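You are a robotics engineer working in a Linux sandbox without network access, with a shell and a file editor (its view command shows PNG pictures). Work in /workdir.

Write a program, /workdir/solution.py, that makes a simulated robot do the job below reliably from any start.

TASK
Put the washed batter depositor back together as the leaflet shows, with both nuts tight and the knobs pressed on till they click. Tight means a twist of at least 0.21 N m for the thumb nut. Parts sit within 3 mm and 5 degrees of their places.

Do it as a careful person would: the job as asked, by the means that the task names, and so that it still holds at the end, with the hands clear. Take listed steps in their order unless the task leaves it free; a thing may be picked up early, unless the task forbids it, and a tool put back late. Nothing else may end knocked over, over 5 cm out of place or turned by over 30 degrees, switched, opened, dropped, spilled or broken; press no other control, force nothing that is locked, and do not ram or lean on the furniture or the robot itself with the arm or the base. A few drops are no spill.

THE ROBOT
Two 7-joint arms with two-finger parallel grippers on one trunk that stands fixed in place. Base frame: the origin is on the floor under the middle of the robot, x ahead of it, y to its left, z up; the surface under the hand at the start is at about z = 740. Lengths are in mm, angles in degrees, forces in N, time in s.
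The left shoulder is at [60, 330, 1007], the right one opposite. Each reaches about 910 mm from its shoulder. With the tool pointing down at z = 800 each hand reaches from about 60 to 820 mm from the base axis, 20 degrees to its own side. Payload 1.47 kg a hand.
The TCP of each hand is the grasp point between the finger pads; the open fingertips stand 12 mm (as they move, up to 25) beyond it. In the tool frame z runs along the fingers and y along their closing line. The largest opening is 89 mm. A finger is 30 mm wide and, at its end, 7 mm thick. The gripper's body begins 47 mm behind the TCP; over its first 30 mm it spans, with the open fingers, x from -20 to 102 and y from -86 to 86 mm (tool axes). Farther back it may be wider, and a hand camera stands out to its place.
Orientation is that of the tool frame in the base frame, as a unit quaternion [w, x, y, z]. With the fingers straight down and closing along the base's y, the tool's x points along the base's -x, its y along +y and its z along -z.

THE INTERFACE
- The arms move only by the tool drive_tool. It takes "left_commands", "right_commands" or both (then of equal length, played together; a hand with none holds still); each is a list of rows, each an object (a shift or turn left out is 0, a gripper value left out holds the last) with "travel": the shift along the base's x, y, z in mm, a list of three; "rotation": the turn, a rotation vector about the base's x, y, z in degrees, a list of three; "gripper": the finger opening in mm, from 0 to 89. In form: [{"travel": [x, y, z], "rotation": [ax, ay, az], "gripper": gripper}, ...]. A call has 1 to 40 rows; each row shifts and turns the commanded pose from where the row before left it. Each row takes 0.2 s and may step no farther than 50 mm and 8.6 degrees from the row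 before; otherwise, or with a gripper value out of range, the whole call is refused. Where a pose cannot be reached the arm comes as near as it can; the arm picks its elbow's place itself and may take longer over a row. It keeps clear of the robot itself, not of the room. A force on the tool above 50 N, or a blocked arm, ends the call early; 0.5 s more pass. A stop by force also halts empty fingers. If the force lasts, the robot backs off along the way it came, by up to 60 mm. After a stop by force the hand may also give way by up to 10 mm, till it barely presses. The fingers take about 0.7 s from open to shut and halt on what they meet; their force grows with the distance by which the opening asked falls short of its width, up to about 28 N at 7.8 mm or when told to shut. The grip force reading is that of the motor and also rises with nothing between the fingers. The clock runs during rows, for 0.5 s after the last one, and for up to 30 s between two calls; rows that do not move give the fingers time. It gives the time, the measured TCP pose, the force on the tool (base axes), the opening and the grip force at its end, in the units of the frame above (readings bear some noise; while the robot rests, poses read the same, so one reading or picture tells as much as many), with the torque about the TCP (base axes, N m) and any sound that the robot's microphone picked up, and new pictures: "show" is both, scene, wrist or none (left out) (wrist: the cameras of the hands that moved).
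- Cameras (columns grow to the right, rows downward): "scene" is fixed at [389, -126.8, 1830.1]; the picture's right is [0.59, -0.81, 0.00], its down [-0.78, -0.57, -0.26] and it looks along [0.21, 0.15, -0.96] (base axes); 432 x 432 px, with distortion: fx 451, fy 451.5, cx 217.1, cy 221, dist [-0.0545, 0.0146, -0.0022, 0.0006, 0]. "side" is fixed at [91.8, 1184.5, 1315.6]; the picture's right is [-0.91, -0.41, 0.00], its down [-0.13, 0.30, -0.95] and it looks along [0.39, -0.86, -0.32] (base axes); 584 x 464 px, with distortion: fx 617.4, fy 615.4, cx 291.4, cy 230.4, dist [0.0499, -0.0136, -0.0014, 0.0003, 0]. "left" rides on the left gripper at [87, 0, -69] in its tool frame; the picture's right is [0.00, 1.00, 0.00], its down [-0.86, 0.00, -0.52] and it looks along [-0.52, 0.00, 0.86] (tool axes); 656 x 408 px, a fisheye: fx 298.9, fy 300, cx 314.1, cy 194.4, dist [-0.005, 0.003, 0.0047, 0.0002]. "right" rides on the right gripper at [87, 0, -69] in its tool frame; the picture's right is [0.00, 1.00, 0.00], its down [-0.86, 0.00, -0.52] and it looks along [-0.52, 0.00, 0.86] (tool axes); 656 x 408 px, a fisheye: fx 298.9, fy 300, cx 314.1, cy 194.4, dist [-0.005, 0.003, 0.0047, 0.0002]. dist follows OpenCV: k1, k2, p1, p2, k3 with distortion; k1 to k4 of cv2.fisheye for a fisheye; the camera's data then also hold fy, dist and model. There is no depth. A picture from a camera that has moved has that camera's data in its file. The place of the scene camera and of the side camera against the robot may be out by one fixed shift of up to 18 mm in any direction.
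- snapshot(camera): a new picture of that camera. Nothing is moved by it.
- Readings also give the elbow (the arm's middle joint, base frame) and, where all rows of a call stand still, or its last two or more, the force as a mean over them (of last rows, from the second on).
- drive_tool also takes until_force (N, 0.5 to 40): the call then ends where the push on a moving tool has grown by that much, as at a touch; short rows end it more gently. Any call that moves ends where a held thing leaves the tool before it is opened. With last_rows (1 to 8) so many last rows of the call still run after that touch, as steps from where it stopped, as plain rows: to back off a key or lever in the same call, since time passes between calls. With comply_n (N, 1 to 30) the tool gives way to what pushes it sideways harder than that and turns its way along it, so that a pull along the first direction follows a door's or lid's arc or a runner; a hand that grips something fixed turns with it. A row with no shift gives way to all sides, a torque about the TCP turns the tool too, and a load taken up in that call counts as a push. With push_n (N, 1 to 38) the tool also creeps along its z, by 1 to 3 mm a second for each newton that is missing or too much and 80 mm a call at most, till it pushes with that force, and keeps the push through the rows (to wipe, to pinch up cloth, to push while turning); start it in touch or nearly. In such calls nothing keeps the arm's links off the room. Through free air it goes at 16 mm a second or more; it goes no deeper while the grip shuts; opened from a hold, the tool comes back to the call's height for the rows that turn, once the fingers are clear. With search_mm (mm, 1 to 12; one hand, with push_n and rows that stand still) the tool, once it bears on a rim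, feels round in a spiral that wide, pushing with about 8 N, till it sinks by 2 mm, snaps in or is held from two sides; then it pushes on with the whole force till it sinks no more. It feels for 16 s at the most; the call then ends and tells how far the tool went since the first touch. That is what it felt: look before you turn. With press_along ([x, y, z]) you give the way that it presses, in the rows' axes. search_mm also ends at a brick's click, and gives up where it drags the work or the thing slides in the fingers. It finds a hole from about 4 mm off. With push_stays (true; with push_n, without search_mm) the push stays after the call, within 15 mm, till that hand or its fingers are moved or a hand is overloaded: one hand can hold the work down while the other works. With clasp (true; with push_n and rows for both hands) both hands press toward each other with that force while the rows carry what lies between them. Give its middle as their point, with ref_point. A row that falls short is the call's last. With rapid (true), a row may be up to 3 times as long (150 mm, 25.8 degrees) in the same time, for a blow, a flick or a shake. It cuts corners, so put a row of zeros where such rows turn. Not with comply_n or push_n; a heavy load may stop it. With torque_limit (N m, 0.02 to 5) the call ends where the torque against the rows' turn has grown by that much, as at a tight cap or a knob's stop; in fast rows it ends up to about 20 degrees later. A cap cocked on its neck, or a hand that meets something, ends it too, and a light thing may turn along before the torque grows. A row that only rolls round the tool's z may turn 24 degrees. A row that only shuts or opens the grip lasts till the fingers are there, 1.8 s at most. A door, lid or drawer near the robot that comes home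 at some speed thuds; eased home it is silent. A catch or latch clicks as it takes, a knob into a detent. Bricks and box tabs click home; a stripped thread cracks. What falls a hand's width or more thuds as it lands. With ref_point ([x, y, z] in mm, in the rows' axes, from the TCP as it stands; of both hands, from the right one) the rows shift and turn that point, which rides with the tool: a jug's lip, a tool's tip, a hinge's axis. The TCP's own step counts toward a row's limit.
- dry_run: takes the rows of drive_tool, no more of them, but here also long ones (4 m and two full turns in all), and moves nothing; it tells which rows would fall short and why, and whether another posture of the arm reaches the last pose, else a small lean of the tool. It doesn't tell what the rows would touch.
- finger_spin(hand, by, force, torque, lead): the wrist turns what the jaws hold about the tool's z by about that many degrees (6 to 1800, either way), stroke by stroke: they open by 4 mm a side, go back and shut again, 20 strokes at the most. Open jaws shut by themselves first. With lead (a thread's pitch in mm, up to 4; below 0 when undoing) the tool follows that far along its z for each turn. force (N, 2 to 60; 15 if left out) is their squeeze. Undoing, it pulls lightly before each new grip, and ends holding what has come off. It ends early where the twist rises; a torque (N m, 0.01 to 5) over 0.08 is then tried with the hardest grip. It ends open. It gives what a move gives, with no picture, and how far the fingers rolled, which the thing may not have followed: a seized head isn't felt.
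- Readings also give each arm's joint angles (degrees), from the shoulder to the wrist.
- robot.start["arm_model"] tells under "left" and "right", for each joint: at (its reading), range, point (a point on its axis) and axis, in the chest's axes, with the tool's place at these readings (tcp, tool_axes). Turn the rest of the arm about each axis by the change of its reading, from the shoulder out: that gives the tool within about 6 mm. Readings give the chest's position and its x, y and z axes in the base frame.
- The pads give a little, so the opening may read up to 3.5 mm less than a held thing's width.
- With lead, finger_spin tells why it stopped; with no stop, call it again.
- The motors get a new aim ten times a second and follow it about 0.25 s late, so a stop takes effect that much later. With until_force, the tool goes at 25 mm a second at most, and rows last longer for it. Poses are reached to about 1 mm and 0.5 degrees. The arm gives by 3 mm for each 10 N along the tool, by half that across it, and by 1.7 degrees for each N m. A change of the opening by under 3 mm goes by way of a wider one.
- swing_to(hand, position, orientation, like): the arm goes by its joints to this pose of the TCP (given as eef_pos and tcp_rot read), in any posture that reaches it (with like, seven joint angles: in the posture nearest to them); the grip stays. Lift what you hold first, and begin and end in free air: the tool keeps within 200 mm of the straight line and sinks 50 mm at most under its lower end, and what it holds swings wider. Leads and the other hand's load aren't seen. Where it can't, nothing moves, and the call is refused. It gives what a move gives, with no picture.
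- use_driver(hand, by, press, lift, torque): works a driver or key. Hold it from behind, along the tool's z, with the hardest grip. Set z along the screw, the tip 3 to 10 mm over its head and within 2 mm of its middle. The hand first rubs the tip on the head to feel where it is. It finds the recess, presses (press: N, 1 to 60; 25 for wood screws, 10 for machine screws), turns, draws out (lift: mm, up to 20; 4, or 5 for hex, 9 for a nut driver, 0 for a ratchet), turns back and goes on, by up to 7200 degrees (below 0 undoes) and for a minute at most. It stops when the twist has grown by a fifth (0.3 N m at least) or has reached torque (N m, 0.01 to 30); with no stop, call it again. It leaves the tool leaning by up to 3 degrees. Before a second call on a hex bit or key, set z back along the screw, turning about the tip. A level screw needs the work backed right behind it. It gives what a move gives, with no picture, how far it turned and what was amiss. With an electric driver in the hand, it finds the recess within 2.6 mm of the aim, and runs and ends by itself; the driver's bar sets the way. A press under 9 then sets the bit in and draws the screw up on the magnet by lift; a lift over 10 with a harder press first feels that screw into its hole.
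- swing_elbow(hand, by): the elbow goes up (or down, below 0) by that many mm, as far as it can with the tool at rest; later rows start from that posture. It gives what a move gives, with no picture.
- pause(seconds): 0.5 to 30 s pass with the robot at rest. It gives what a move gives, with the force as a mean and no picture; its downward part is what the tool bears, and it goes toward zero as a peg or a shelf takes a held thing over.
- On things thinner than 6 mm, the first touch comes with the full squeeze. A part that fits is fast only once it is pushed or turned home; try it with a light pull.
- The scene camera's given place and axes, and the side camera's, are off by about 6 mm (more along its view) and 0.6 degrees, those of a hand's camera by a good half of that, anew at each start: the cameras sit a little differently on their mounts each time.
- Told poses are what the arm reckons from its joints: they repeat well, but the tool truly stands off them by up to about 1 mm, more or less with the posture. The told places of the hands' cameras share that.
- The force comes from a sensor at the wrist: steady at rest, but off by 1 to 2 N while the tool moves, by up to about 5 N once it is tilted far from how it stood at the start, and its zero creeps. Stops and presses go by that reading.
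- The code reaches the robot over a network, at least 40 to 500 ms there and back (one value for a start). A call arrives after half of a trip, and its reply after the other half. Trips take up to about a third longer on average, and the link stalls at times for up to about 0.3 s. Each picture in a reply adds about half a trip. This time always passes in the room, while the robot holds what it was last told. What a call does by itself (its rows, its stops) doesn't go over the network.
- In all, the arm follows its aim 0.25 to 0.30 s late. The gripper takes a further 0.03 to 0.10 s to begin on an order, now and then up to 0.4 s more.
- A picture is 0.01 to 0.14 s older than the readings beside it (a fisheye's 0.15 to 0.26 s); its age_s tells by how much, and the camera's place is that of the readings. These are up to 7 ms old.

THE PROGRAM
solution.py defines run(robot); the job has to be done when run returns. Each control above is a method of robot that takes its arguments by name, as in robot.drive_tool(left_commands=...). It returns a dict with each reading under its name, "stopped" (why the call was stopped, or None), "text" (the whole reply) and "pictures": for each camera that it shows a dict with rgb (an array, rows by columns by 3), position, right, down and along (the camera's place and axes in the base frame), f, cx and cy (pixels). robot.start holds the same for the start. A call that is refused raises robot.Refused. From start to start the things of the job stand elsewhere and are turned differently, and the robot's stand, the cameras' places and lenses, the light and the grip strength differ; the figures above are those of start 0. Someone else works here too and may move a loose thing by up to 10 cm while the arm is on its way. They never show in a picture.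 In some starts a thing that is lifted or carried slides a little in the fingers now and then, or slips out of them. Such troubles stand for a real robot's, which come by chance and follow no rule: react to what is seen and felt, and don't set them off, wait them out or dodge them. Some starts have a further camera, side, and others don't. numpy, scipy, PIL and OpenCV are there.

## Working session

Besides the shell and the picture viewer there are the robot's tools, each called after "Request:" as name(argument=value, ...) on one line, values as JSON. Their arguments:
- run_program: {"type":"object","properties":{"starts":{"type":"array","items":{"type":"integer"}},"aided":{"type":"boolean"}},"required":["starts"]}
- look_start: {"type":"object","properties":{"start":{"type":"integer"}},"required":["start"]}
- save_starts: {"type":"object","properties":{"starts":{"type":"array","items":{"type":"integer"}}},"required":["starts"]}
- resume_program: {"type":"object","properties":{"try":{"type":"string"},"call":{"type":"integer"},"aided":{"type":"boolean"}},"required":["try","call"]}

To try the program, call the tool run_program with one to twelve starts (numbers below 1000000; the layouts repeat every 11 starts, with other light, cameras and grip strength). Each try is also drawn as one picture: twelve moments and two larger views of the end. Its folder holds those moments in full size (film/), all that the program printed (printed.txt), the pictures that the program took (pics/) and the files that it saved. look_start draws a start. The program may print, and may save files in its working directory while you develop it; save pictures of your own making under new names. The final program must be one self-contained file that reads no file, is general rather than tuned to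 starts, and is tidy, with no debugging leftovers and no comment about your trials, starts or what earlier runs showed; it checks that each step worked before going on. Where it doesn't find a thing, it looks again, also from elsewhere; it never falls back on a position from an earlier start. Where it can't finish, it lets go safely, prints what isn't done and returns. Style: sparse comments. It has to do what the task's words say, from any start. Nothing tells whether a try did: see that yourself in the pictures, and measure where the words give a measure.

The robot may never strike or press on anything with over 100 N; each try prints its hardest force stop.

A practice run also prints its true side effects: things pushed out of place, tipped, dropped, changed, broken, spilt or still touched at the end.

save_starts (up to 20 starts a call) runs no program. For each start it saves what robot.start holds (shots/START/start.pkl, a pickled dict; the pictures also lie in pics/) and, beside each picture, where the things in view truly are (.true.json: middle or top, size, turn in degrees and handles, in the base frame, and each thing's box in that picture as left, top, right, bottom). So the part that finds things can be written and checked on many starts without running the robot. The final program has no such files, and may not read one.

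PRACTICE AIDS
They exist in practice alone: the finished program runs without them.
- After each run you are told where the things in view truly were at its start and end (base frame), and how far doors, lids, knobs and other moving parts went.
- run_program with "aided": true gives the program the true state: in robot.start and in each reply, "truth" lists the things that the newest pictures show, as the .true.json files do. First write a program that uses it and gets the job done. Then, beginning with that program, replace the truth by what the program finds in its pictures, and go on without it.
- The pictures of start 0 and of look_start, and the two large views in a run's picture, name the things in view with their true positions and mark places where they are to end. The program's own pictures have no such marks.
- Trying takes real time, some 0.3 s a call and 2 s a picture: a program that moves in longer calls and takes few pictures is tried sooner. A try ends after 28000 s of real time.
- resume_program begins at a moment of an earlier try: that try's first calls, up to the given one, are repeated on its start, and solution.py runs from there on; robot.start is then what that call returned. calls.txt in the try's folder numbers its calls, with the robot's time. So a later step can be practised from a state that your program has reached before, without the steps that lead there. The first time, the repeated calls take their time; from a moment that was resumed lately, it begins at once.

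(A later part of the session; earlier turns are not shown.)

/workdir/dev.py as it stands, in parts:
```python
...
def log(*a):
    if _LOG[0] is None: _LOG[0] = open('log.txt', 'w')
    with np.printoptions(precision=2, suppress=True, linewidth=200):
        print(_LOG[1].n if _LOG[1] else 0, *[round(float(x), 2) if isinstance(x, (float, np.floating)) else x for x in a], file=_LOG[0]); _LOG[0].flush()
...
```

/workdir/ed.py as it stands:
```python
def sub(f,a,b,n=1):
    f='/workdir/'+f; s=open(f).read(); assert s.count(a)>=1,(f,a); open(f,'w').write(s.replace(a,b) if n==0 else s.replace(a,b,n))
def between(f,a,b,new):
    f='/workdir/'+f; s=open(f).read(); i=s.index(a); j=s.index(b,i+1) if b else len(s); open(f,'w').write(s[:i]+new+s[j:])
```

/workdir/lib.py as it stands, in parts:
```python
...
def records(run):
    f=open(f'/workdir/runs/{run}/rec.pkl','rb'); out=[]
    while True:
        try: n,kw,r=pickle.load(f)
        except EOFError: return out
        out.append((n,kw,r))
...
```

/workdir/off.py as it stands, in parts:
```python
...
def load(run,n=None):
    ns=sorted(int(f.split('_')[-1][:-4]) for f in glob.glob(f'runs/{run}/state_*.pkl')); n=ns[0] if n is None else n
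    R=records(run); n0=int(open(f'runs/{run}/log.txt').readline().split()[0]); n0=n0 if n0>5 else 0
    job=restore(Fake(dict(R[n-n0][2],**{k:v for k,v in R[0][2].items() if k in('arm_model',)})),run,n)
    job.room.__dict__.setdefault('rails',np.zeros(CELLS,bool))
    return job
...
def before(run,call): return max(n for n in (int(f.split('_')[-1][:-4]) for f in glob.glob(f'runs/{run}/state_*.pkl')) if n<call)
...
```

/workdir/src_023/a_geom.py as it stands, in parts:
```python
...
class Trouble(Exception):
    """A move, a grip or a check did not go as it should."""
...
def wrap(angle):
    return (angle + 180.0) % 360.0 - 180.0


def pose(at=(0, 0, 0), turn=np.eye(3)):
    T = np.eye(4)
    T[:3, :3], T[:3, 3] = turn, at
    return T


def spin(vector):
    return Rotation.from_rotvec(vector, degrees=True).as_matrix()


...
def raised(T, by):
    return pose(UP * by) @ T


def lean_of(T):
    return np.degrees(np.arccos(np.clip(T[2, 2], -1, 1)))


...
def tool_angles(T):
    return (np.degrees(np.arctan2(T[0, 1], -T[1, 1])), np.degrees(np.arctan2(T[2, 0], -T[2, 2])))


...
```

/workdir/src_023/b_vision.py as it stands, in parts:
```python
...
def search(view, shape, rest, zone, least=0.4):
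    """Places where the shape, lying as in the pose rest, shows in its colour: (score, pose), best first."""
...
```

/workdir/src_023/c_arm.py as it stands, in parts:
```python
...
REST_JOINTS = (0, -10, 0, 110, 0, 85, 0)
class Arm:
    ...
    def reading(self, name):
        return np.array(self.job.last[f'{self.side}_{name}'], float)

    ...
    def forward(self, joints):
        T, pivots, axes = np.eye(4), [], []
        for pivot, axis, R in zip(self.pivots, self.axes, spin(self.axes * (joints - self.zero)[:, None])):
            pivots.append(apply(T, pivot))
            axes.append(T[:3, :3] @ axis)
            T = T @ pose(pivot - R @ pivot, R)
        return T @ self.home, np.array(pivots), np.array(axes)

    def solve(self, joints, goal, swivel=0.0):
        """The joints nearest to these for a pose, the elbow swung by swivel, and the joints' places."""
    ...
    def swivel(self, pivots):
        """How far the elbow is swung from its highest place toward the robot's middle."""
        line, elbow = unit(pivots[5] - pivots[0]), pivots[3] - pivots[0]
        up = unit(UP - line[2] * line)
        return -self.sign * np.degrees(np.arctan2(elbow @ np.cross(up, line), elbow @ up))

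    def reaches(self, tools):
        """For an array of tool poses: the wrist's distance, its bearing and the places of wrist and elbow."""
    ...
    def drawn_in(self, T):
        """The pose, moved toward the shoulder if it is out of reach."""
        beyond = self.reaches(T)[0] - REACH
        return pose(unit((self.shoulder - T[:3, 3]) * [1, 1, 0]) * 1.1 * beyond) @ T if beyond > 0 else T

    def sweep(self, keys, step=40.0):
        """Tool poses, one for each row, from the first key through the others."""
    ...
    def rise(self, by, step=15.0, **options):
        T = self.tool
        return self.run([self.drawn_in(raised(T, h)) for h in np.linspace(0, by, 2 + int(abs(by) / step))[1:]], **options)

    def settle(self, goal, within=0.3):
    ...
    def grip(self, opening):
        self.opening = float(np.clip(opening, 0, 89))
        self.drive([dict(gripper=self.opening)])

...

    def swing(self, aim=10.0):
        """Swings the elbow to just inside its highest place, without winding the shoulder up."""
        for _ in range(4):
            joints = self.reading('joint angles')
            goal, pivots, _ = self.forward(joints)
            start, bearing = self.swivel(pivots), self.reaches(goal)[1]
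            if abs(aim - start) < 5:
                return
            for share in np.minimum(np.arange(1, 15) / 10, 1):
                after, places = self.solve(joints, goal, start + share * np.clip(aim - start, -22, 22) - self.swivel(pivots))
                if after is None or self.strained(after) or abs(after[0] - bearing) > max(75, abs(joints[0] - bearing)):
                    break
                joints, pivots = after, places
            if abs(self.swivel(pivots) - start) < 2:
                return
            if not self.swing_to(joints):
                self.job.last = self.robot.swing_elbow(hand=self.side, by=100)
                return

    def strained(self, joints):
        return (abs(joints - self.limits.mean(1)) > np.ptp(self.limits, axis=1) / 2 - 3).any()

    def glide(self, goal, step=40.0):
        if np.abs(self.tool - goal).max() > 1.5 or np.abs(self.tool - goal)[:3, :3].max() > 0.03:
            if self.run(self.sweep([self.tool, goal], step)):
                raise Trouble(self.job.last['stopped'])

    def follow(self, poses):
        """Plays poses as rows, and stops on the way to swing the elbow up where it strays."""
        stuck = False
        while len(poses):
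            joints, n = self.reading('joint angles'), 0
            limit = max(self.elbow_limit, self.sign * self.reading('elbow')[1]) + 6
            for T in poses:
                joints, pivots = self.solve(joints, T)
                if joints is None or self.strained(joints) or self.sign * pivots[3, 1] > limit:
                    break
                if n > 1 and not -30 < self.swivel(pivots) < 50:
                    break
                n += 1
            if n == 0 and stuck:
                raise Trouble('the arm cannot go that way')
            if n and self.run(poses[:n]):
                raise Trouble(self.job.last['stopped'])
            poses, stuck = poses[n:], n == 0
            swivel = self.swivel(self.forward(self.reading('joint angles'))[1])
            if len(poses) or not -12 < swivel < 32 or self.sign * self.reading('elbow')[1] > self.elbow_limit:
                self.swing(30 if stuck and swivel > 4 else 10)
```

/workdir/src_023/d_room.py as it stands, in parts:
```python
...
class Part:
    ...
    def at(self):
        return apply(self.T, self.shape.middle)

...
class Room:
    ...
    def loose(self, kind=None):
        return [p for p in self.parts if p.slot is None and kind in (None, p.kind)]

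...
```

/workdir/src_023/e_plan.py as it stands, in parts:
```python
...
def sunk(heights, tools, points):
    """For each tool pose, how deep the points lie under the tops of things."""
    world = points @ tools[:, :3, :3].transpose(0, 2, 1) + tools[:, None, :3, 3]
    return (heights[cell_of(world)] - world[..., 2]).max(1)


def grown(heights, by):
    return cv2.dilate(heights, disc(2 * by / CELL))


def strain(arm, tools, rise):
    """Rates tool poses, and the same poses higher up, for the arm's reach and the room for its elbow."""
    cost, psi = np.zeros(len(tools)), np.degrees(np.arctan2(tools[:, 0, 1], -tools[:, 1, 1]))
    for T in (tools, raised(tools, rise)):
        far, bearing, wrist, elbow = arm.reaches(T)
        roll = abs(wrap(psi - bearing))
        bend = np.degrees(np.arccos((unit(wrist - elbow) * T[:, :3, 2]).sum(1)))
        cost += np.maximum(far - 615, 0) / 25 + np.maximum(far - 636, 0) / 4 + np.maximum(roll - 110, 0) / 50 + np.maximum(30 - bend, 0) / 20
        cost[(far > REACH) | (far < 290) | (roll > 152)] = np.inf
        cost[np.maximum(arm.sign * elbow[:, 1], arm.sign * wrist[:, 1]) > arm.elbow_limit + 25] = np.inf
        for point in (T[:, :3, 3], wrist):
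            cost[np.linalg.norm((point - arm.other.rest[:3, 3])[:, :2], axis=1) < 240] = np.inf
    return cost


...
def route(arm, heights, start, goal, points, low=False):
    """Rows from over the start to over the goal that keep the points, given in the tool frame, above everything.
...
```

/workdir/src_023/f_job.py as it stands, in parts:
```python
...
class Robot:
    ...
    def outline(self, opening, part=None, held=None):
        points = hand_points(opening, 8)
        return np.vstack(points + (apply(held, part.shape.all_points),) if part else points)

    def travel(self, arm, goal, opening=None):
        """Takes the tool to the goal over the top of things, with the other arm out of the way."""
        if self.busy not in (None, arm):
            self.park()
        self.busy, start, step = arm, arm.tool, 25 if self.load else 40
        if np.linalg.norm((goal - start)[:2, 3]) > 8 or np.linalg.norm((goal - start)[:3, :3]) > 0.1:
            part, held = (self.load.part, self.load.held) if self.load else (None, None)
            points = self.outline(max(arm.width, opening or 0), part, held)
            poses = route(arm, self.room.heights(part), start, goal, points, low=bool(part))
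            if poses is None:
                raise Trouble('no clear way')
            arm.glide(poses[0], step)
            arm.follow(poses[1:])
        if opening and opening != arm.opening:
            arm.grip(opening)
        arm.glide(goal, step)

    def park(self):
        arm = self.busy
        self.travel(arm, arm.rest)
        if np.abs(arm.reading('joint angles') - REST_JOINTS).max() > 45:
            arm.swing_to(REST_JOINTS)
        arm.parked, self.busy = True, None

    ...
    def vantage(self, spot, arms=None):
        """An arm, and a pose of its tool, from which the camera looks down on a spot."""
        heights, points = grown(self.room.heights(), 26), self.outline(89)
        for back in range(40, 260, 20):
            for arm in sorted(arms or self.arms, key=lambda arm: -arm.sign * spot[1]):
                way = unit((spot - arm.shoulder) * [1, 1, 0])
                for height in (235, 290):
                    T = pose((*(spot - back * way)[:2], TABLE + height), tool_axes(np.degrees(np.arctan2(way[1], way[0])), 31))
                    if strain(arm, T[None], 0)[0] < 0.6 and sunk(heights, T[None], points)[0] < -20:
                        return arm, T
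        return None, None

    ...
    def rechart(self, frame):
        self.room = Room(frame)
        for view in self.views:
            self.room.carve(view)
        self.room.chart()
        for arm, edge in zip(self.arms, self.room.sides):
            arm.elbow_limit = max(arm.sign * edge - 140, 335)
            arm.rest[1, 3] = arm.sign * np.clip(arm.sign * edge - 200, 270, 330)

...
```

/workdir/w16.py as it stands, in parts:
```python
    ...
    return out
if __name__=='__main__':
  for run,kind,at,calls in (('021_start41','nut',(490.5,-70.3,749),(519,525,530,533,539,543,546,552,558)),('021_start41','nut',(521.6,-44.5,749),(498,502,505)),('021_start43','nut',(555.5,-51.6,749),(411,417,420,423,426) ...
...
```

```bash
cd /workdir; ls runs/023_start60/film; python3 - <<'E'
from off import *
run='023_start60'
R=records(run)
job=load(run,629); a=job.arms[0]
print(job.room.sides,a.elbow_limit,a.rest[:3,3],job.room.frame[:3,3])
for n in (610,615,619,620,623,629,630,631,632,642,653,658,659,888,889):
    r=R[n][2]; j=np.array(r['right_joint angles']); T,piv,_=a.forward(j)
    Tt=pose(r['right_eef_pos'],Rotation.from_quat(np.roll(r['right_tcp_rot'],-1)).as_matrix())
    print(n,R[n][0],r['right_eef_pos'],np.round(tool_angles(Tt)),j,'E',r['right_elbow'],'W',piv[5].round(),round(a.swivel(piv)))
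E
grep -l "leant" runs/02[0-3]*/log.txt
```

```text
00_0s.png
01_52s.png
02_108s.png
03_191s.png
04_295s.png
05_458s.png
06_701s.png
07_965s.png
08_1195s.png
09_1434s.png
10_1810s.png
11_2215s.png
[-484.  726.] 340.0 [ 480. -280. 1060.] [678.16 120.09 740.64]
610 drive_tool [479.9, 10.3, 865.2] [ 22. -30.] [-126.9  -49.1  150.6   65.8   24.6  100.3    2.8] E [232.1, -144.0, 1164.0] W [ 534.   29. 1118.] 22
615 drive_tool [480.0, 10.1, 774.9] [ 22. -31.] [-126.1  -57.   150.    68.3   28.6   92.4   -0.3] E [240.9, -127.1, 1128.0] W [ 536.   33. 1026.] 25
619 drive_tool [480.0, 10.7, 802.7] [ 22. -31.] [-125.5  -55.2  148.5   67.2   28.4   95.7    0.6] E [237.0, -129.1, 1137.0] W [ 537.   34. 1054.] 26
620 drive_tool [457.9, -9.1, 798.2] [-25.  32.] [-66.4 -47.6 114.9 128.1  23.6  25.2  63.2] E [11.1, -99.1, 1187.9] W [283.  -3. 988.] 42
623 drive_tool [447.7, -18.4, 797.9] [-45.  59.] [-57.7 -77.9 108.8 114.3  18.7  50.5  93.9] E [-53.1, -58.2, 1052.0] W [247.  78. 929.] 70
629 drive_tool [447.9, -18.1, 812.6] [-45.  59.] [-56.9 -77.1 107.2 114.8  18.3  51.2  92.8] E [-55.9, -59.9, 1057.0] W [246.  78. 942.] 70
630 drive_tool [452.3, -57.6, 812.6] [-39.  50.] [-55.  -66.7 107.1 129.6  22.2  34.9  81.8] E [-57.0, -76.0, 1109.0] W [251.   7. 962.] 62
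631 drive_tool [479.6, -279.9, 812.5] [1. 0.] [-110.9  -13.3  118.4  137.7   19.5   37.3   -8.1] E [136.1, -261.0, 1286.1] W [ 404. -270. 1059.] 12
632 drive_tool [480.4, -279.2, 901.0] [1. 0.] [-104.7   10.5  113.3  132.8  -13.2   51.9   16.6] E [98.0, -374.1, 1298.8] W [ 407. -299. 1148.] -10
642 drive_tool [480.3, -278.7, 949.6] [ 2. -0.] [-121.2   11.1  132.   127.7  -13.1   61.    16.3] E [82.0, -369.1, 1301.1] W [ 408. -288. 1197.] -9
653 drive_tool [479.9, -278.1, 999.0] [ 1. -1.] [-131.2   12.1  141.9  121.5   -9.    69.2   13.9] E [71.2, -366.9, 1302.1] W [ 409. -292. 1247.] -9
658 drive_tool [479.7, -277.9, 1059.6] [ 0. -0.] [-128.7   14.4  141.   113.2   -9.5   78.4   14.9] E [65.0, -376.0, 1301.1] W [ 407. -297. 1306.] -12
659 swing_to [479.2, -278.2, 1059.3] [ 0. -0.] [  2.8 -11.    4.1 113.4   0.3  77.6   6.5] E [55.1, -326.0, 1305.0] W [ 404. -284. 1307.] 1
888 drive_tool [678.1, 101.6, 977.2] [90. 31.] [ 36.9  54.7 -24.6  43.7  50.5  74.9 -75.4] E [285.9, -187.9, 1137.0] W [ 604.  -43. 1178.] 21
889 drive_tool [537.3, -168.3, 976.9] [26.  9.] [ 79.4  -0.7 -60.8 118.3   0.4  52.9  -7.7] E [109.1, -317.0, 1300.0] W [ 430. -208. 1208.] -1
runs/020_start27/log.txt
runs/023_start56/log.txt
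runs/023_start60/log.txt
```

```bash
cd /workdir; grep -n "leant" runs/020_start27/log.txt runs/023_start56/log.txt | cut -c1-330 | head; grep -c "hardest press" runs/0*/log.txt | grep -v ":0"; python3 -c "
import cv2
a=cv2.imread('runs/023_start60/film/08_1195s.png'); print(a.shape); cv2.imwrite('v/p.png',a)"
```

```text
runs/020_start27/log.txt:700:503     drive r 15  [485.5, -293.6, 1077.7] F [1.0, 0.0, 0.4] w 31.2 0.0 E -374 stopped in row 15 (right hand): the arm was blocked; the commanded pose is now the measured one ['the right forearm leant on something, up to 18 N', 'stops so far: 1', 'stopped in row 15 (right hand): the arm was blocked;
runs/020_start27/log.txt:702:504     drive r 1  [484.8, -293.5, 1077.3] F [1.1, 0.4, 0.5] w 39.1 0.0 E -373  ['the right forearm leant on something, up to 16 N', 'stops so far: 1']
runs/020_start27/log.txt:703:505     drive r 1 {'until_force': 15} [485.0, -294.2, 1087.4] F [0.8, 0.0, 0.5] w 39.1 0.0 E -373  ['the right forearm leant on something, up to 12 N', 'stops so far: 1']
runs/020_start27/log.txt:707:507     drive r 4  [472.9, -313.0, 1084.7] F [1.0, 0.1, 0.9] w 39.1 0.1 E -373 stopped in row 4 (right hand): the arm was blocked (forearm on something outside); the commanded pose is now the measured one ['the right forearm leant on something, up to 51 N', 'hardest press of base, trunk or arm so far
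runs/020_start27/log.txt:709:508     drive r 1  [472.3, -312.9, 1084.1] F [0.9, 0.1, 0.8] w 47.2 0.0 E -372  ['the right forearm leant on something, up to 31 N', 'hardest press of base, trunk or arm so far: 49 N', 'stops so far: 2']
runs/020_start27/log.txt:710:509     drive r 1 {'until_force': 15} [472.4, -313.1, 1093.5] F [0.7, 0.2, 0.5] w 47.2 0.2 E -373  ['the right forearm leant on something, up to 28 N', 'hardest press of base, trunk or arm so far: 49 N', 'stops so far: 2']
runs/020_start27/log.txt:711:510     drive r 2 {'show': 'wrist'} [472.4, -313.3, 1093.6] F [0.9, 0.3, 0.6] w 47.2 0.0 E -373  ['the right forearm leant on something, up to 13 N', 'hardest press of base, trunk or arm so far: 49 N', 'stops so far: 2']
runs/020_start27/log.txt:714:511     drive r 3  [471.3, -320.9, 1085.5] F [1.1, 0.1, 0.7] w 47.2 0.1 E -372 stopped in row 3 (right hand): the arm was blocked (forearm on something outside); the commanded pose is now the measured one ['the right forearm leant on something, up to 60 N', 'hardest press of base, trunk or arm so far
runs/020_start27/log.txt:716:512     drive r 1  [470.6, -320.7, 1084.4] F [1.0, 0.1, 0.6] w 55.2 0.1 E -373  ['the right forearm leant on something, up to 47 N', 'hardest press of base, trunk or arm so far: 59 N', 'stops so far: 3']
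runs/020_start27/log.txt:717:513     drive r 1 {'until_force': 15} [470.7, -321.1, 1094.2] F [0.6, 0.0, 0.5] w 55.2 0.2 E -371  ['the right forearm leant on something, up to 36 N', 'hardest press of base, trunk or arm so far: 59 N', 'stops so far: 3']
runs/020_start27/log.txt:80
runs/023_start56/log.txt:194
runs/023_start60/log.txt:444
(400, 640, 3)
```

View /workdir/runs/023_start60/film/08_1195s.png

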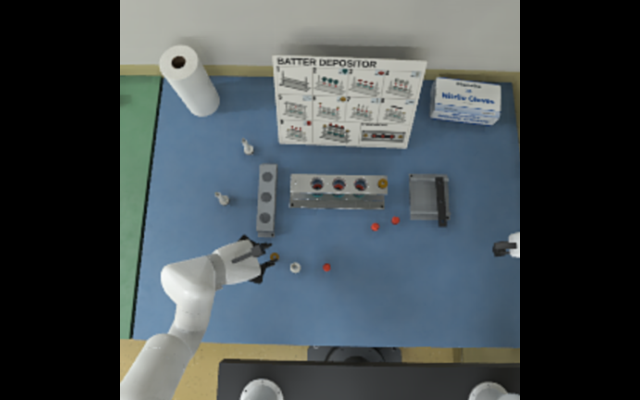

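```bash
cd /workdir; grep -n "leant" runs/023_start56/log.txt | cut -c1-300 | head -5; python3 - <<'E'
from off import *
import re
for run in ('023_start56','020_start27'):
    R=records(run)
    n0=[i for i,(n,k,r) in enumerate(R) if isinstance(r,dict) and 'leant' in r.get('text','')][0]
    job=load(run,before(run,n0)); a=job.arms[0]
    print(run,job.room.sides,a.elbow_limit,a.rest[:3,3],job.room.frame[:3,3])
    for n in range(n0-4,n0+3):
        r=R[n][2]; j=np.array(r['right_joint angles']); T,piv,_=a.forward(j)
        Tt=pose(r['right_eef_pos'],Rotation.from_quat(np.roll(r['right_tcp_rot'],-1)).as_matrix())
        print(n,R[n][0],r['right_eef_pos'],np.round(tool_angles(Tt)),j,'E',r['right_elbow'],'W',piv[5].round(),round(a.swivel(piv)))
# the most outward elbow without contact, per layout
import glob,os
for d in sorted(glob.glob('runs/02[0-3]_*')):
    run=os.path.basename(d); L=open(d+'/log.txt').read()
    E=[int(m) for m in re.findall(r' r \d+ .* E (-?\d+)',L)]
    m=re.search(r'cal \[.*?\] \[ *([-\d.]+) +([-\d.]+)',L)
    if m: print(run,m.group(2),min(E),round(float(m.group(2))-615-min(E)),sum(e<float(m.group(2))-615+135 for e in E),end=' | ')
E
```

```text
1306:943     drive r 4  [461.3, -79.5, 926.5] F [-1.2, -0.4, 0.1] w 88.9 0.0 E -381 stopped in row 3 (right hand): the arm was blocked (forearm on something outside); the commanded pose is now the measured one ['the right forearm leant on something, up to 20 N', 'stops so far: 1', 'stopped in row 3 
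1310:944     drive r 6  [552.0, -195.6, 927.1] F [-0.6, -0.4, 0.6] w 88.9 0.2 E -366  ['the right forearm leant on something, up to 41 N', 'hardest press of base, trunk or arm so far: 31 N', 'stops so far: 1']
1311:945     drive r 4  [549.6, -186.1, 953.1] F [0.0, 0.9, 3.6] w 88.9 0.2 E -376 stopped in row 4 (right hand): the arm was blocked (forearm on something outside); the commanded pose is now the measured one ['the right forearm leant on something, up to 108 N', 'hardest press of base, trunk or arm 
1315:946     drive r 1  [540.7, -166.6, 945.1] F [-0.7, -1.0, 0.0] w 88.9 0.1 E -369 stopped in row 1 (right hand): the arm was blocked (forearm on something outside); the commanded pose is now the measured one ['the right forearm leant on something, up to 66 N', 'hardest press of base, trunk or arm
023_start56 [-484.  730.] 344.0 [ 480. -284. 1060.] [678.08 119.6  740.13]
939 drive_tool [494.8, -60.2, 899.9] [44. 30.] [-59.1  11.6  87.5 141.6 -13.8   9.2  -6. ] E [136.1, -354.9, 1294.0] W [ 354. -187. 1075.] -12
940 drive_tool [494.9, -59.8, 900.3] [44. 30.] [-58.9  11.6  87.4 141.6 -13.8   9.2  -5.9] E [136.1, -354.9, 1294.0] W [ 354. -187. 1075.] -12
941 drive_tool [461.1, -81.3, 900.3] [32. 31.] [-101.3   10.2  127.9  149.1  -34.8    7.9   26.1] E [97.0, -357.9, 1301.0] W [ 322. -208. 1077.] -8
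942 drive_tool [460.9, -80.9, 900.3] [32. 31.] [-101.2   10.2  127.8  149.1  -34.8    7.9   26. ] E [97.0, -357.9, 1301.0] W [ 322. -208. 1077.] -8
943 drive_tool [461.3, -79.5, 926.5] [32. 31.] [-102.5   15.3  130.5  147.4  -37.    14.2   27.1] E [89.0, -381.9, 1299.0] W [ 323. -207. 1103.] -12
944 drive_tool [552.0, -195.6, 927.1] [15. 31.] [-99.6   9.4 112.3 141.  -28.   12.9  21.1] E [103.1, -366.1, 1299.1] W [ 378. -272. 1102.] -9
945 drive_tool [549.6, -186.1, 953.1] [16. 30.] [-106.5   12.3  121.7  138.5  -31.3   19.7   23.4] E [93.0, -376.9, 1298.8] W [ 379. -263. 1131.] -11
020_start27 [-484.  726.] 374.0 [ 470. -330. 1090.] [678.04 120.27 740.22]
499 drive_tool [678.2, 115.3, 921.8] [90. 36.] [ 32.1  53.7  -9.1  53.5  44.9  62.5 -80.1] E [289.9, -195.0, 1139.0] W [ 605.  -41. 1114.] 7
500 drive_tool [678.2, 115.4, 921.7] [90. 36.] [ 32.1  53.7  -9.1  53.5  44.9  62.5 -80.1] E [289.9, -195.0, 1139.0] W [ 605.  -41. 1114.] 7
501 drive_tool [677.8, 114.6, 966.1] [90. 36.] [ 31.5  52.6  -9.2  48.6  43.   67.3 -76.3] E [290.0, -199.0, 1143.9] W [ 605.  -45. 1155.] 8
502 drive_tool [677.8, 114.6, 966.1] [90. 36.] [ 31.4  52.6  -9.2  48.6  43.   67.3 -76.3] E [290.0, -199.0, 1143.9] W [ 605.  -46. 1155.] 8
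503 drive_tool [485.5, -293.6, 1077.7] [7. 3.] [ 41.9 -15.5 -32.2 112.9  -8.5  77.2   4.8] E [51.9, -374.8, 1301.0] W [ 397. -312. 1320.] -11
504 drive_tool [484.8, -293.5, 1077.3] [7. 3.] [ 41.9 -15.5 -32.1 113.   -8.5  77.2   4.8] E [51.9, -373.9, 1300.9] W [ 397. -312. 1319.] -11
505 drive_tool [485.0, -294.2, 1087.4] [7. 3.] [ 41.8 -15.4 -31.9 111.3  -8.3  78.7   4.7] E [51.9, -373.9, 1300.9] W [ 397. -312. 1329.] -11
020_start22 20.25 -332 -263 0 | 020_start23 120.21 -350 -145 0 | 020_start25 -128.68 -475 -269 0 | 020_start26 -29.36 -411 -233 0 | 020_start27 120.27 -374 -121 18 | 020_start29 69.89 -399 -146 0 | 020_start30 69.73 -401 -144 0 | 020_start31 71.03 -383 -161 0 | 021_start33 19.7 -464 -131 1 | 021_start34 120.86 -349 -145 0 | 021_start35 70.54 -369 -175 0 | 021_start36 -131.06 -444 -302 0 | 021_start37 -30.06 -453 -192 0 | 021_start38 118.43 -340 -157 0 | 021_start39 -29.7 -456 -189 0 | 021_start41 69.1 -388 -158 0 | 021_start42 70.37 -407 -138 0 | 021_start43 70.3 -387 -158 0 | 022_start44 19.61 -477 -118 1 | 022_start45 120.7 -360 -134 1 | 022_start46 69.82 -359 -186 0 | 022_start47 -129.7 -545 -200 0 | 022_start48 -30.23 -464 -181 0 | 022_start49 121.65 -381 -112 1 | 022_start50 -29.81 -419 -226 0 | 022_start51 68.44 -393 -154 0 | 022_start52 69.78 -410 -135 0 | 022_start54 69.03 -373 -173 0 | 023_start55 20.14 -439 -156 0 | 023_start56 119.6 -381 -114 5 | 023_start57 70.06 -369 -176 0 | 023_start58 -129.72 -471 -274 0 | 023_start59 -29.59 -403 -242 0 | 023_start60 120.09 -376 -119 27 | 023_start62 70.37 -428 -117 1 | 023_start63 69.91 -353 -192 0 | 023_start64 70.32 -385 -160 0 | 023_start65 69.88 -388 -157 0 | 
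```

```bash
cd /workdir; cat > w27.py <<'E'
from off import *
for run in sys.argv[1:]:
    R=records(run); job=load(run); errs=[]; wound=[]
    for n in range(1,len(R)):
        name,kw,r=R[n]; p=R[n-1][2]
        if not isinstance(r,dict) or not isinstance(p,dict): continue
        a=job.arms['left_commands' in kw or kw.get('hand')=='left']; s=a.side
        j=np.array(p[s+'_joint angles']); T=pose(p[s+'_eef_pos'],Rotation.from_quat(np.roll(p[s+'_tcp_rot'],-1)).as_matrix())
        T1=pose(r[s+'_eef_pos'],Rotation.from_quat(np.roll(r[s+'_tcp_rot'],-1)).as_matrix())
        j1=np.array(r[s+'_joint angles']); d=wrap(j1[0]+a.sign*a.reaches(T1)[1])
        wound.append((n,s[0],name[:2],int(d),int(j1[1])))
        if name!='drive_tool' or r['stopped'] or len(kw[s+'_commands'])<3 or len(kw)>1: continue
        e0=a.forward(j)[1][3]
        for row in kw[s+'_commands']:
            T=pose(T[:3,3]+row.get('travel',[0,0,0]),spin(row.get('rotation',[0,0,0]))@T[:3,:3]); j,piv=a.solve(j,T)
            if j is None: break
        if j is not None: errs.append((abs(piv[3,1]-r[s+'_elbow'][1]),n,abs(e0[1]-p[s+'_elbow'][1]),len(kw[s+'_commands']),abs(j-j1).max()))
    errs=np.array(errs); print(run,np.percentile(errs[:,0],[50,90,99,100]),errs[:,2].max(),errs[np.argsort(-errs[:,0])[:4]].round().tolist())
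    last={}; out=[]
    for n,s,nm,d,j2 in wound:
        w=abs(d)>70
        if w!=last.get(s,False): out.append((n,s,nm,d,j2))
        last[s]=w
    print('   ',out)
print(a.limits)
E
python3 w27.py 023_start56 023_start60 023_start62 023_start57 021_start34 021_start38
```

```text
023_start56 [ 0.48  2.37  5.2  24.53] 0.7863451334759475 [[25.0, 91.0, 0.0, 6.0, 14.0], [21.0, 952.0, 0.0, 4.0, 8.0], [6.0, 728.0, 0.0, 15.0, 2.0], [6.0, 692.0, 0.0, 4.0, 4.0]]
    [(495, 'r', 'sw', -71, -10), (496, 'r', 'dr', -65, -15), (939, 'r', 'dr', -86, 11), (952, 'r', 'dr', -54, -21)]
023_start60 [  0.64   2.09   5.88 160.93] 0.9451781476711574 [[161.0, 573.0, 1.0, 15.0, 35.0], [25.0, 584.0, 0.0, 18.0, 10.0], [10.0, 863.0, 1.0, 5.0, 30.0], [6.0, 610.0, 0.0, 12.0, 4.0]]
    [(560, 'r', 'sw', 71, 8), (561, 'r', 'dr', 39, 32), (573, 'l', 'dr', 99, -16), (602, 'l', 'sw', 16, -3), (603, 'l', 'sw', -73, -11), (604, 'l', 'dr', -65, -22), (607, 'r', 'dr', -118, -18), (659, 'r', 'sw', -4, -11)]
023_start62 [0.52 2.13 4.31 6.36] 0.7826308487213964 [[6.0, 46.0, 0.0, 8.0, 5.0], [4.0, 56.0, 0.0, 4.0, 3.0], [4.0, 392.0, 0.0, 12.0, 3.0], [4.0, 434.0, 0.0, 3.0, 2.0]]
    []
023_start57 [0.65 2.2  3.68 4.72] 0.8469317774698482 [[5.0, 621.0, 0.0, 9.0, 3.0], [4.0, 718.0, 0.0, 4.0, 2.0], [4.0, 629.0, 0.0, 17.0, 2.0], [4.0, 280.0, 0.0, 3.0, 2.0]]
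    []
021_start34 [ 0.6   2.54  3.78 10.53] 0.8324197444702008 [[11.0, 264.0, 0.0, 14.0, 5.0], [4.0, 98.0, 0.0, 5.0, 1.0], [4.0, 57.0, 0.0, 4.0, 3.0], [4.0, 9.0, 1.0, 3.0, 3.0]]
    [(416, 'r', 'sw', -72, -9), (417, 'r', 'dr', -65, -15)]
021_start38 [0.55 2.64 4.52 5.05] 0.8313561326791614 [[5.0, 545.0, 0.0, 29.0, 4.0], [5.0, 501.0, 0.0, 4.0, 4.0], [5.0, 75.0, 1.0, 4.0, 3.0], [4.0, 502.0, 0.0, 10.0, 2.0]]
    []
[[-175.  175.]
 [-116.  118.]
 [-175.  175.]
 [  -3.  181.]
 [-175.  175.]
 [ -95.  178.]
 [-175.  175.]]
```

```bash
cd /workdir; python3 - <<'E'
from off import *
for run,ns,s in (('023_start56',list(range(88,93))+list(range(932,956)),'right'),('023_start60',range(570,575),'left'),('023_start60',range(604,609),'right')):
    R=records(run); job=load(run); a=job.arms[s=='left']; print(run,s)
    for n in ns:
        r=R[n][2]; j=np.array(r[s+'_joint angles']); T,piv,_=a.forward(j)
        Tt=pose(r[s+'_eef_pos'],Rotation.from_quat(np.roll(r[s+'_tcp_rot'],-1)).as_matrix())
        print(n,R[n][0][:5],len(R[n][1].get(s+'_commands',[])),np.round(r[s+'_eef_pos']),np.round(tool_angles(Tt)),j.round(),'E',np.round(r[s+'_elbow']),round(a.swivel(piv)),'far',round(a.reaches(Tt)[0]),'b',round(a.reaches(Tt)[1]))
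E
./C 023_start56 932 960 | grep -v "^[0-9]*     " | cut -c1-160
```

```text
023_start56 right
88 drive 0 [ 480. -280. 1060.] [ 0. -0.] [  7. -11.  -0. 113.  -0.  78.   7.] E [  57. -331. 1305.] 0 far 459 b 7
89 drive 0 [ 480. -280. 1060.] [ 0. -0.] [  7. -11.  -0. 113.  -0.  78.   7.] E [  57. -331. 1305.] 0 far 459 b 7
90 drive 0 [ 480. -280. 1060.] [ 0. -0.] [  7. -11.  -0. 113.  -0.  78.   7.] E [  57. -331. 1305.] 0 far 459 b 7
91 drive 0 [ 480. -280. 1060.] [ 0. -0.] [  7. -11.  -0. 113.  -0.  78.   7.] E [  57. -331. 1305.] 0 far 459 b 7
92 drive 0 [ 480. -280. 1060.] [ 0. -0.] [  7. -11.  -0. 113.  -0.  78.   7.] E [  57. -331. 1305.] 0 far 459 b 7
932 drive 2 [ 642. -215.  787.] [ 6. 30.] [ 17.  29.  -7. 126.  -9.  -4.  14.] E [ 241. -281. 1238.] 3 far 407 b 12
933 drive 1 [ 642. -215.  787.] [ 6. 30.] [ 17.  29.  -7. 126.  -9.  -4.  14.] E [ 241. -281. 1238.] 3 far 407 b 12
934 drive 2 [ 642. -215.  787.] [ 6. 30.] [ 17.  29.  -7. 126.  -9.  -4.  14.] E [ 241. -281. 1238.] 3 far 407 b 12
935 drive 4 [ 643. -215.  818.] [ 6. 30.] [ 17.  24.  -6. 126.  -9.  -0.  14.] E [ 223. -287. 1252.] 3 far 405 b 12
936 drive 18 [495. -60. 813.] [44. 30.] [ -5.  18.  30. 142. -25.  -6.   3.] E [ 194. -315. 1272.] -9 far 326 b 28
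937 pause 0 [495. -60. 813.] [44. 30.] [ -5.  18.  30. 142. -25.  -6.   3.] E [ 194. -315. 1272.] -9 far 326 b 28
938 drive 1 [495. -60. 813.] [44. 30.] [ -5.  18.  30. 142. -25.  -6.   3.] E [ 194. -315. 1272.] -9 far 326 b 28
939 drive 6 [495. -60. 900.] [44. 30.] [-59.  12.  88. 142. -14.   9.  -6.] E [ 136. -355. 1294.] -12 far 332 b 28
940 drive 2 [495. -60. 900.] [44. 30.] [-59.  12.  87. 142. -14.   9.  -6.] E [ 136. -355. 1294.] -12 far 332 b 28
941 drive 4 [461. -81. 900.] [32. 31.] [-101.   10.  128.  149.  -35.    8.   26.] E [  97. -358. 1301.] -8 far 288 b 32
942 drive 1 [461. -81. 900.] [32. 31.] [-101.   10.  128.  149.  -35.    8.   26.] E [  97. -358. 1301.] -8 far 288 b 32
943 drive 4 [461. -80. 926.] [32. 31.] [-102.   15.  130.  147.  -37.   14.   27.] E [  89. -382. 1299.] -12 far 296 b 32
944 drive 6 [ 552. -196.  927.] [15. 31.] [-100.    9.  112.  141.  -28.   13.   21.] E [ 103. -366. 1299.] -9 far 331 b 15
945 drive 4 [ 550. -186.  953.] [16. 30.] [-106.   12.  122.  138.  -31.   20.   23.] E [  93. -377. 1299.] -11 far 342 b 17
946 drive 1 [ 541. -167.  945.] [18. 30.] [-105.   11.  123.  139.  -32.   19.   26.] E [  95. -370. 1300.] -10 far 337 b 20
947 drive 8 [ 751. -192.  945.] [11. 31.] [-134.  -36.  137.   93.   41.   32.  -26.] E [ 226. -208. 1222.] 24 far 523 b 11
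948 drive 3 [ 751. -192.  975.] [12. 31.] [-133.  -34.  135.   91.   40.   37.  -24.] E [ 220. -211. 1228.] 25 far 532 b 11
949 drive 2 [ 751. -192.  975.] [11. 31.] [-133.  -34.  135.   91.   40.   37.  -24.] E [ 220. -211. 1228.] 25 far 532 b 11
950 drive 5 [ 622. -306.  975.] [ 1. 31.] [-92.  -4.  95. 128.   6.  21.  -2.] E [ 113. -309. 1299.] 4 far 396 b 3
951 swing 0 [ 622. -306.  975.] [ 1. 31.] [-90.  -9.  92. 128.  18.  22. -11.] E [ 113. -284. 1296.] 9 far 396 b 3
952 drive 4 [ 550. -370.  975.] [-5. 31.] [-59. -21.  54. 140.  39.  26. -28.] E [  57. -241. 1291.] 19 far 331 b -5
953 drive 2 [ 550. -370.  975.] [-5. 31.] [-59. -21.  55. 140.  39.  26. -28.] E [  57. -241. 1291.] 19 far 331 b -5
954 drive 8 [ 470. -159.  975.] [23. 31.] [-30. -36.  52. 147.  53.  34. -38.] E [ -45. -222. 1264.] 32 far 288 b 23
955 drive 4 [ 470. -161. 1030.] [22. 31.] [-30. -40.  46. 142.  47.  44. -34.] E [ -60. -217. 1255.] 35 far 318 b 22
023_start60 left
570 drive 5 [476. 308. 864.] [22. -0.] [  8.  -1.  -5. 137.   0.  45.  25.] E [ 106.  328. 1301.] 0 far 357 b -3
571 drive 1 [476. 308. 865.] [22. -0.] [  8.  -1.  -5. 137.   0.  45.  25.] E [ 106.  328. 1301.] 0 far 357 b -3
572 drive 2 [476. 308. 864.] [22. -0.] [  8.  -1.  -5. 137.   0.  45.  25.] E [ 106.  328. 1301.] 0 far 357 b -3
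573 drive 15 [473. 320. 865.] [-67.  48.] [  74.  -16.  -91.  144.   50.   43. -125.] E [  88.  425. 1288.] -17 far 303 b 25
574 swing 0 [473. 320. 865.] [-67.  48.] [  87.   -4. -106.  143.   62.   53. -132.] E [ 109.  366. 1298.] -4 far 302 b 25
023_start60 right
604 drive 0 [ 480. -280. 1060.] [-0.  0.] [-40. -15.  41. 113.  10.  78.  -2.] E [  53. -279. 1300.] 13 far 458 b 7
605 swing 0 [ 480. -280. 1060.] [-0.  0.] [-40. -15.  41. 113.  10.  78.  -2.] E [  53. -279. 1300.] 13 far 458 b 7
606 drive 7 [ 480. -279.  866.] [0. 0.] [-38.  -1.  45. 136.   0.  45.   7.] E [ 109. -322. 1300.] 1 far 363 b 7
607 drive 10 [454.  -1. 866.] [27. 42.] [-73. -19. 113. 149. -11. -17.  33.] E [  72. -207. 1278.] 17 far 296 b 46
608 drive 1 [454.  -1. 866.] [27. 42.] [-73. -19. 113. 149. -11. -17.  33.] E [  73. -207. 1278.] 17 far 296 b 46
933   grip bar 24.0 27.4 [-0.18 -0.42  0.39]
934   in hand [-0.67 -0.17 -0.5 ] -0.19 0.65
936 DROP bar 13
936 TROUBLE it slipped from the fingers
943   seek bar [495.1 -59.9] []
943   seek bar [590.   6.] []
943   seek bar [400.   6.] []
945   seek bar [ 590. -184.] []
945   seek bar [ 400. -184.] []
945   seek bar [590. 196.] []
946   seek bar [400. 196.] []
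946   seek bar [790.   6.] []
949   in slot bar [-0.12 -0.1  -0.79] 0.24 0.0
949 flat []
949   seek bar [ 790. -184.] []
953   in slot bar [0. 0. 0.] 0.0 0.0
953 flat [(np.float64(0.7), array([507.55, -99.37, 740.74]), array([-26. ,   6.9, 138.9])), (np.float64(0.69), array([ 510.53, -108.23,  752.3 ]), array([-28.2,
953   seek bar [ 590. -374.] [(array([507.55, -99.37, 740.74]), 21, np.float64(1.7))]
953 CHECKPOINT bar 1 2158.0
959 TROUBLE it was not found, or there is no way to take it
```

```bash
cd /workdir; python3 - <<'E'
from ed import *
between('src/c_arm.py','    def swing(self, aim=10.0):',None,'''    def strained(self, joints):
        return (abs(joints - self.limits.mean(1)) > np.ptp(self.limits, axis=1) / 2 - 3).any()

    def wound(self, joints, T):
        """How far the shoulder is turned from the wrist's bearing. Turned far, it throws the elbow sideways."""
        return joints[0] + self.sign * self.reaches(T)[1]

    def playable(self, joints, poses, grace=np.inf):
        """How many of the poses can be taken in turn before the elbow goes too far out or, after some grace, astray."""
        limit = max(self.elbow_limit + 6, self.sign * self.forward(joints)[1][3, 1] + 1)
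        for n, T in enumerate(poses):
            joints, pivots = self.solve(joints, T)
            if joints is None or self.strained(joints) or self.sign * pivots[3, 1] > limit:
                return n
            if n >= grace and (not -30 < self.swivel(pivots) < 50 or abs(self.wound(joints, T)) > 65):
                return n
        return len(poses)

    def discomfort(self, joints):
        T, pivots, _ = self.forward(joints)
        return (abs(self.swivel(pivots) - 10) / 20 + max(abs(self.wound(joints, T)) - 25, 0) / 20
                + max(self.sign * pivots[3, 1] - self.elbow_limit + 8, 0) / 10)

    def postures(self):
        """Joints that leave the tool where it is, with the elbow in various places."""
        now = self.reading('joint angles')
        goal = self.forward(now)[0]
        wound = self.wound(now, goal)
        unwound = np.r_[now[0] - wound, now[1] * np.cos(np.radians(wound)), wrap(now[2] + wound), now[3:]]
        for seed in [now, unwound][:1 + (abs(wound) > 60)]:
            for swivel in (-6, 6):
                joints = seed
                for _ in range(8):
                    joints = self.solve(joints, goal, swivel)[0]
                    if joints is None or self.strained(joints):
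                        break
                    yield joints

    def repose(self, ahead):
        """Swings, clear of things, to the posture that best suits the poses ahead. Tells whether it did."""
        def cost(joints):
            n = self.playable(joints, ahead[:16], 2)
            return self.discomfort(joints) + 3 * (1 - n / len(ahead[:16])) + 3 * (n == 0)

        now, clear = self.reading('joint angles'), self.job.clearance(self)
        best, least = None, cost(now) - 0.15
        for joints in sorted(self.postures(), key=self.discomfort):
            tools, pivots, _ = map(np.array, zip(*map(self.forward, np.linspace(now, joints, 9))))
            stray, out = np.linalg.norm((tools - tools[0])[:, :3, 3], axis=1).max(), self.sign * pivots[:, 3, 1]
            if self.discomfort(joints) + stray / 40 < least and out.max() < max(self.elbow_limit + 12, out[0] + 1):
                price = cost(joints) + stray / 40
                if price < least and (stray < 1.5 or stray < (25 if self.job.load else 120) and clear(tools)):
                    best, least = joints, price
        return best is not None and self.swing_to(best)

    def follow(self, poses, grace=2):
        """Plays poses as rows, and stops on the way to change the posture where the elbow would stray."""
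        swings = 0
        while len(poses):
            n = self.playable(self.reading('joint angles'), poses, grace)
            if n and self.run(poses[:n]):
                raise Trouble(self.job.last['stopped'])
            poses, swings = poses[n:], 0 if n else swings + 1
            if len(poses) and (swings > 6 or not self.repose(poses) and swings):
                raise Trouble('the arm cannot go that way')

    def glide(self, goal, step=40.0):
        if np.abs(self.tool - goal).max() > 1.5 or np.abs(self.tool - goal)[:3, :3].max() > 0.03:
            self.follow(self.sweep([self.tool, goal], step), np.inf)
''')
sub('src/c_arm.py','''        T = self.tool
        return self.run([self.drawn_in(raised(T, h)) for h in np.linspace(0, by, 2 + int(abs(by) / step))[1:]], **options)
''','''        poses = [self.drawn_in(raised(self.tool, h)) for h in np.linspace(0, by, 2 + int(abs(by) / step))[1:]]
        return self.run(poses[:max(self.playable(self.reading('joint angles'), poses), 1)], **options)
''')
between('src/f_job.py','    def travel(self','    def park','''    def surroundings(self, opening):
        """The heights of things, and the points of the hand and its load that have to stay above them."""
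        part, held = (self.load.part, self.load.held) if self.load else (None, None)
        return self.room.heights(part), self.outline(opening, part, held)

    def clearance(self, arm):
        """A test of whether tool poses keep the hand and its load off things."""
        if self.room is None:
            return lambda tools: False
        heights, points = self.surroundings(arm.width)
        heights = grown(heights, 10)
        return lambda tools: sunk(heights, tools, points).max() < -8

    def travel(self, arm, goal, opening=None):
        """Takes the tool to the goal over the top of things, with the other arm out of the way."""
        if self.busy not in (None, arm):
            self.park()
        self.busy, start, step = arm, arm.tool, 25 if self.load else 40
        if np.linalg.norm((goal - start)[:2, 3]) > 8 or np.linalg.norm((goal - start)[:3, :3]) > 0.1:
            heights, points = self.surroundings(max(arm.width, opening or 0))
            poses = route(arm, heights, start, goal, points, low=bool(self.load))
            if poses is None:
                raise Trouble('no clear way')
            arm.glide(poses[0], step)
            arm.follow(poses[1:])
            ahead = arm.sweep([arm.tool, goal, raised(goal, -60)])
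            for _ in range(3):
                if arm.discomfort(arm.reading('joint angles')) < 1.1 or not arm.repose(ahead):
                    break
        if opening and opening != arm.opening:
            arm.grip(opening)
        arm.glide(goal, step)

''')
sub('src/f_job.py','''        for back in range(40, 260, 20):
            for arm''','''        for back, tilt in [(back, 31) for back in range(40, 260, 20)] + [(0, 15), (-30, 0), (-70, 0)]:
            for arm''')
sub('src/f_job.py','way[0])), 31))','way[0])), tilt))')
sub('src/e_plan.py','''        cost += np.maximum(far - 615, 0) / 25 + np.maximum(far - 636, 0) / 4 + np.maximum(roll - 110, 0) / 50 + np.maximum(30 - bend, 0) / 20
''','''        cost += np.maximum(far - 615, 0) / 25 + np.maximum(far - 636, 0) / 4 + np.maximum(345 - far, 0) / 35
        cost += np.maximum(roll - 110, 0) / 50 + np.maximum(30 - bend, 0) / 20
''')
E
cat > w28.py <<'E'
# kinematic replay of the travel goals of recorded runs
from off import *
from multiprocessing import Pool
class Kin:
    class Refused(Exception): pass
    def __init__(s,start): s.start=start; s.out=[]; s.swings=0; s.calls=0; s.stray=0
    def put(s,a,j,T=None):
        F,piv,_=a.forward(j); T=F if T is None else T; r=dict(s.job.last,stopped=None,text='')
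        r[a.side+'_joint angles']=j; r[a.side+'_eef_pos']=T[:3,3]; r[a.side+'_tcp_rot']=np.roll(Rotation.from_matrix(T[:3,:3]).as_quat(),1); r[a.side+'_elbow']=piv[3]
        s.out.append(a.sign*piv[3,1]-a.elbow_limit); return r
    def drive_tool(s,**kw):
        a=s.job.arms['left_commands' in kw]; T=a.tool; j=a.reading('joint angles'); s.calls+=1
        for row in kw[a.side+'_commands']:
            T=pose(T[:3,3]+row.get('travel',[0,0,0]),spin(row.get('rotation',[0,0,0]))@T[:3,:3]); k,_=a.solve(j,T); j=j if k is None else k; r=s.put(a,j,T)
        return r
    def swing_to(s,hand,position,orientation,like):
        a=s.job.arms[hand=='left']; s.swings+=1; now=a.reading('joint angles'); j=a.solve(np.array(like),a.tool)[0]
        if j is None: raise s.Refused()
        for k in np.linspace(now,j,9): r=s.put(a,k); s.stray=max(s.stray,np.linalg.norm((a.forward(k)[0]-a.tool)[:3,3])*(tuple(like)!=REST_JOINTS))
        return r
    def swing_elbow(s,hand,by): s.swings+=1; return s.job.last
def one(run):
    R=records(run); job=load(run); n0=int(sorted(int(f.split('_')[-1][:-4]) for f in glob.glob(f'runs/{run}/state_*.pkl'))[0])
    k=Kin(job.robot.start); k.job=job; job.robot=k
    for a in job.arms: a.robot=k
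    job.room.parts=[]; fails=[]; t=time.process_time(); old=sum(r[0].startswith('swing') for r in R[n0:]); worst=(-99,0)
    for n in range(n0+1,len(R)):
        name,kw,r=R[n]
        if 'show' not in kw or not isinstance(r,dict): continue
        a=job.arms['left_commands' in kw]; s=a.side
        T=pose(r[s+'_eef_pos'],Rotation.from_quat(np.roll(r[s+'_tcp_rot'],-1)).as_matrix()); k.out=[-99]
        try: job.travel(a,raised(T,5))
        except Trouble as e: fails.append((n,s[0],str(e)[:14],round(a.reaches(T)[0])))
        worst=max(worst,(round(max(k.out)),n))
    return run,'out',worst,'swings',k.swings,old,'calls',k.calls,'stray',round(k.stray),'cpu',round(time.process_time()-t),len(fails),fails[:5]
if __name__=='__main__':
    for x in Pool(8).imap(one,sys.argv[1:]): print(*x)
E
nproc; time python3 w28.py $(ls runs | grep "^023\|^021_start3[48]\|^022_start4[459]\|020_start27")
```

```text
2
020_start27 out (1, 506) swings 11 7 calls 193 stray 29 cpu 4 0 []
021_start34 out (1, 787) swings 21 32 calls 255 stray 42 cpu 5 0 []
021_start38 out (3, 569) swings 12 11 calls 200 stray 32 cpu 4 0 []
022_start44 out (-60, 821) swings 25 5 calls 617 stray 27 cpu 17 0 []
022_start45 out (5, 772) swings 15 28 calls 281 stray 31 cpu 5 0 []
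022_start49 out (1, 385) swings 11 8 calls 229 stray 24 cpu 4 0 []
023_start55 out (-87, 912) swings 10 19 calls 417 stray 25 cpu 8 0 []
023_start56 out (6, 1014) swings 29 27 calls 450 stray 31 cpu 10 0 []
023_start57 out (-19, 343) swings 10 9 calls 278 stray 22 cpu 6 0 []
023_start58 out (4, 158) swings 11 5 calls 217 stray 20 cpu 4 0 []
023_start59 out (-68, 774) swings 18 13 calls 418 stray 24 cpu 10 0 []
023_start60 out (6, 651) swings 32 23 calls 394 stray 28 cpu 10 0 []
023_start62 out (-24, 391) swings 14 8 calls 282 stray 24 cpu 6 0 []
023_start63 out (-28, 753) swings 35 3 calls 305 stray 21 cpu 9 0 []
023_start64 out (-34, 373) swings 8 5 calls 320 stray 20 cpu 7 0 []
023_start65 out (-8, 472) swings 13 4 calls 276 stray 28 cpu 7 0 []
real	1m5.589s
user	2m1.601s
sys	0m4.205s
```

```bash
cd /workdir; sed -i 's/max(arm.sign \* edge - 140, 335)/max(arm.sign * edge - 146, 334)/' src/f_job.py; python3 - <<'E'
from off import *
for n in (377,398,408,411,427,451):
    job=load('023_start65',n); print(n,[(p.kind,p.at.round(),round(lean_of(p.T)),round(p.score,2),p.misses,p.relays) for p in job.room.loose() if p.kind in('plate','barrel')])
E
./C 023_start65 389 398 | cut -c1-200; python3 P.py 023_start65 398 416 451 457
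```

```text
377 [('plate', array([670., -55., 814.]), 2, np.float64(1.93), 0, 1)]
398 [('plate', array([409.,  59., 748.]), 0, 1.3, 0, 2)]
408 [('plate', array([409.,  59., 748.]), 0, 1.3, 0, 2), ('barrel', array([573.,  56., 764.]), 88, np.float64(1.29), 0, 0)]
411 [('plate', array([409.,  59., 748.]), 0, 1.3, 0, 2), ('barrel', array([573.,  56., 764.]), 88, np.float64(1.29), 0, 0)]
427 [('plate', array([409.,  59., 748.]), 0, 1.3, 0, 2), ('barrel', array([572.,  56., 758.]), 90, 1.3, 1, 0)]
451 [('barrel', array([416.,  49., 770.]), 89, 1.3, 1, 1), ('plate', array([409.,  59., 748.]), 0, 1.3, 0, 2)]
389     drive r 2 {'show': 'wrist'} [643.4, -60.1, 832.8] F [0.9, 0.5, 2.7] w 54.0 25.8 E -205  
389   in hand [ 0.59  0.25 -0.58] 0.04 0.6
390     drive r 4 {'until_force': 15} [642.7, -60.4, 861.8] F [-0.1, -0.2, -1.7] w 54.0 25.3 E -213  
391     drive r 5  [643.5, -60.1, 917.9] F [-0.3, -0.2, -1.7] w 54.0 25.8 E -222  
392     drive r 25  [409.1, 33.5, 795.9] F [0.2, -0.2, -1.8] w 54.0 25.2 E -227  
393     drive r 2 {'show': 'wrist'} [409.2, 33.4, 796.2] F [0.2, -0.3, -2.0] w 54.0 25.9 E -228  
393   in hand [ 0.17 -0.09  0.02] 0.16 0.78
394     drive r 6 {'until_force': 4} [409.7, 32.8, 775.4] F [0.0, -0.2, -1.7] w 54.0 25.3 E -218  
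395     drive r 17 {'until_force': 3} [409.2, 33.1, 767.2] F [-0.1, 0.1, -1.5] w 54.0 25.0 E -215 stopped in row 8 (right hand): TOUCH 
396     drive r 1  [409.4, 33.2, 767.5] F [0.0, 0.1, 0.9] w 60.8 0.1 E -215  
397     drive r 4  [409.2, 33.0, 811.9] F [-0.1, -0.5, 0.8] w 60.8 0.1 E -235  
398     drive r 2 {'show': 'wrist'} [409.7, 33.1, 812.4] F [-0.1, -0.3, 1.1] w 60.8 0.1 E -235  
398 CHECKPOINT plate 1 813.4
```

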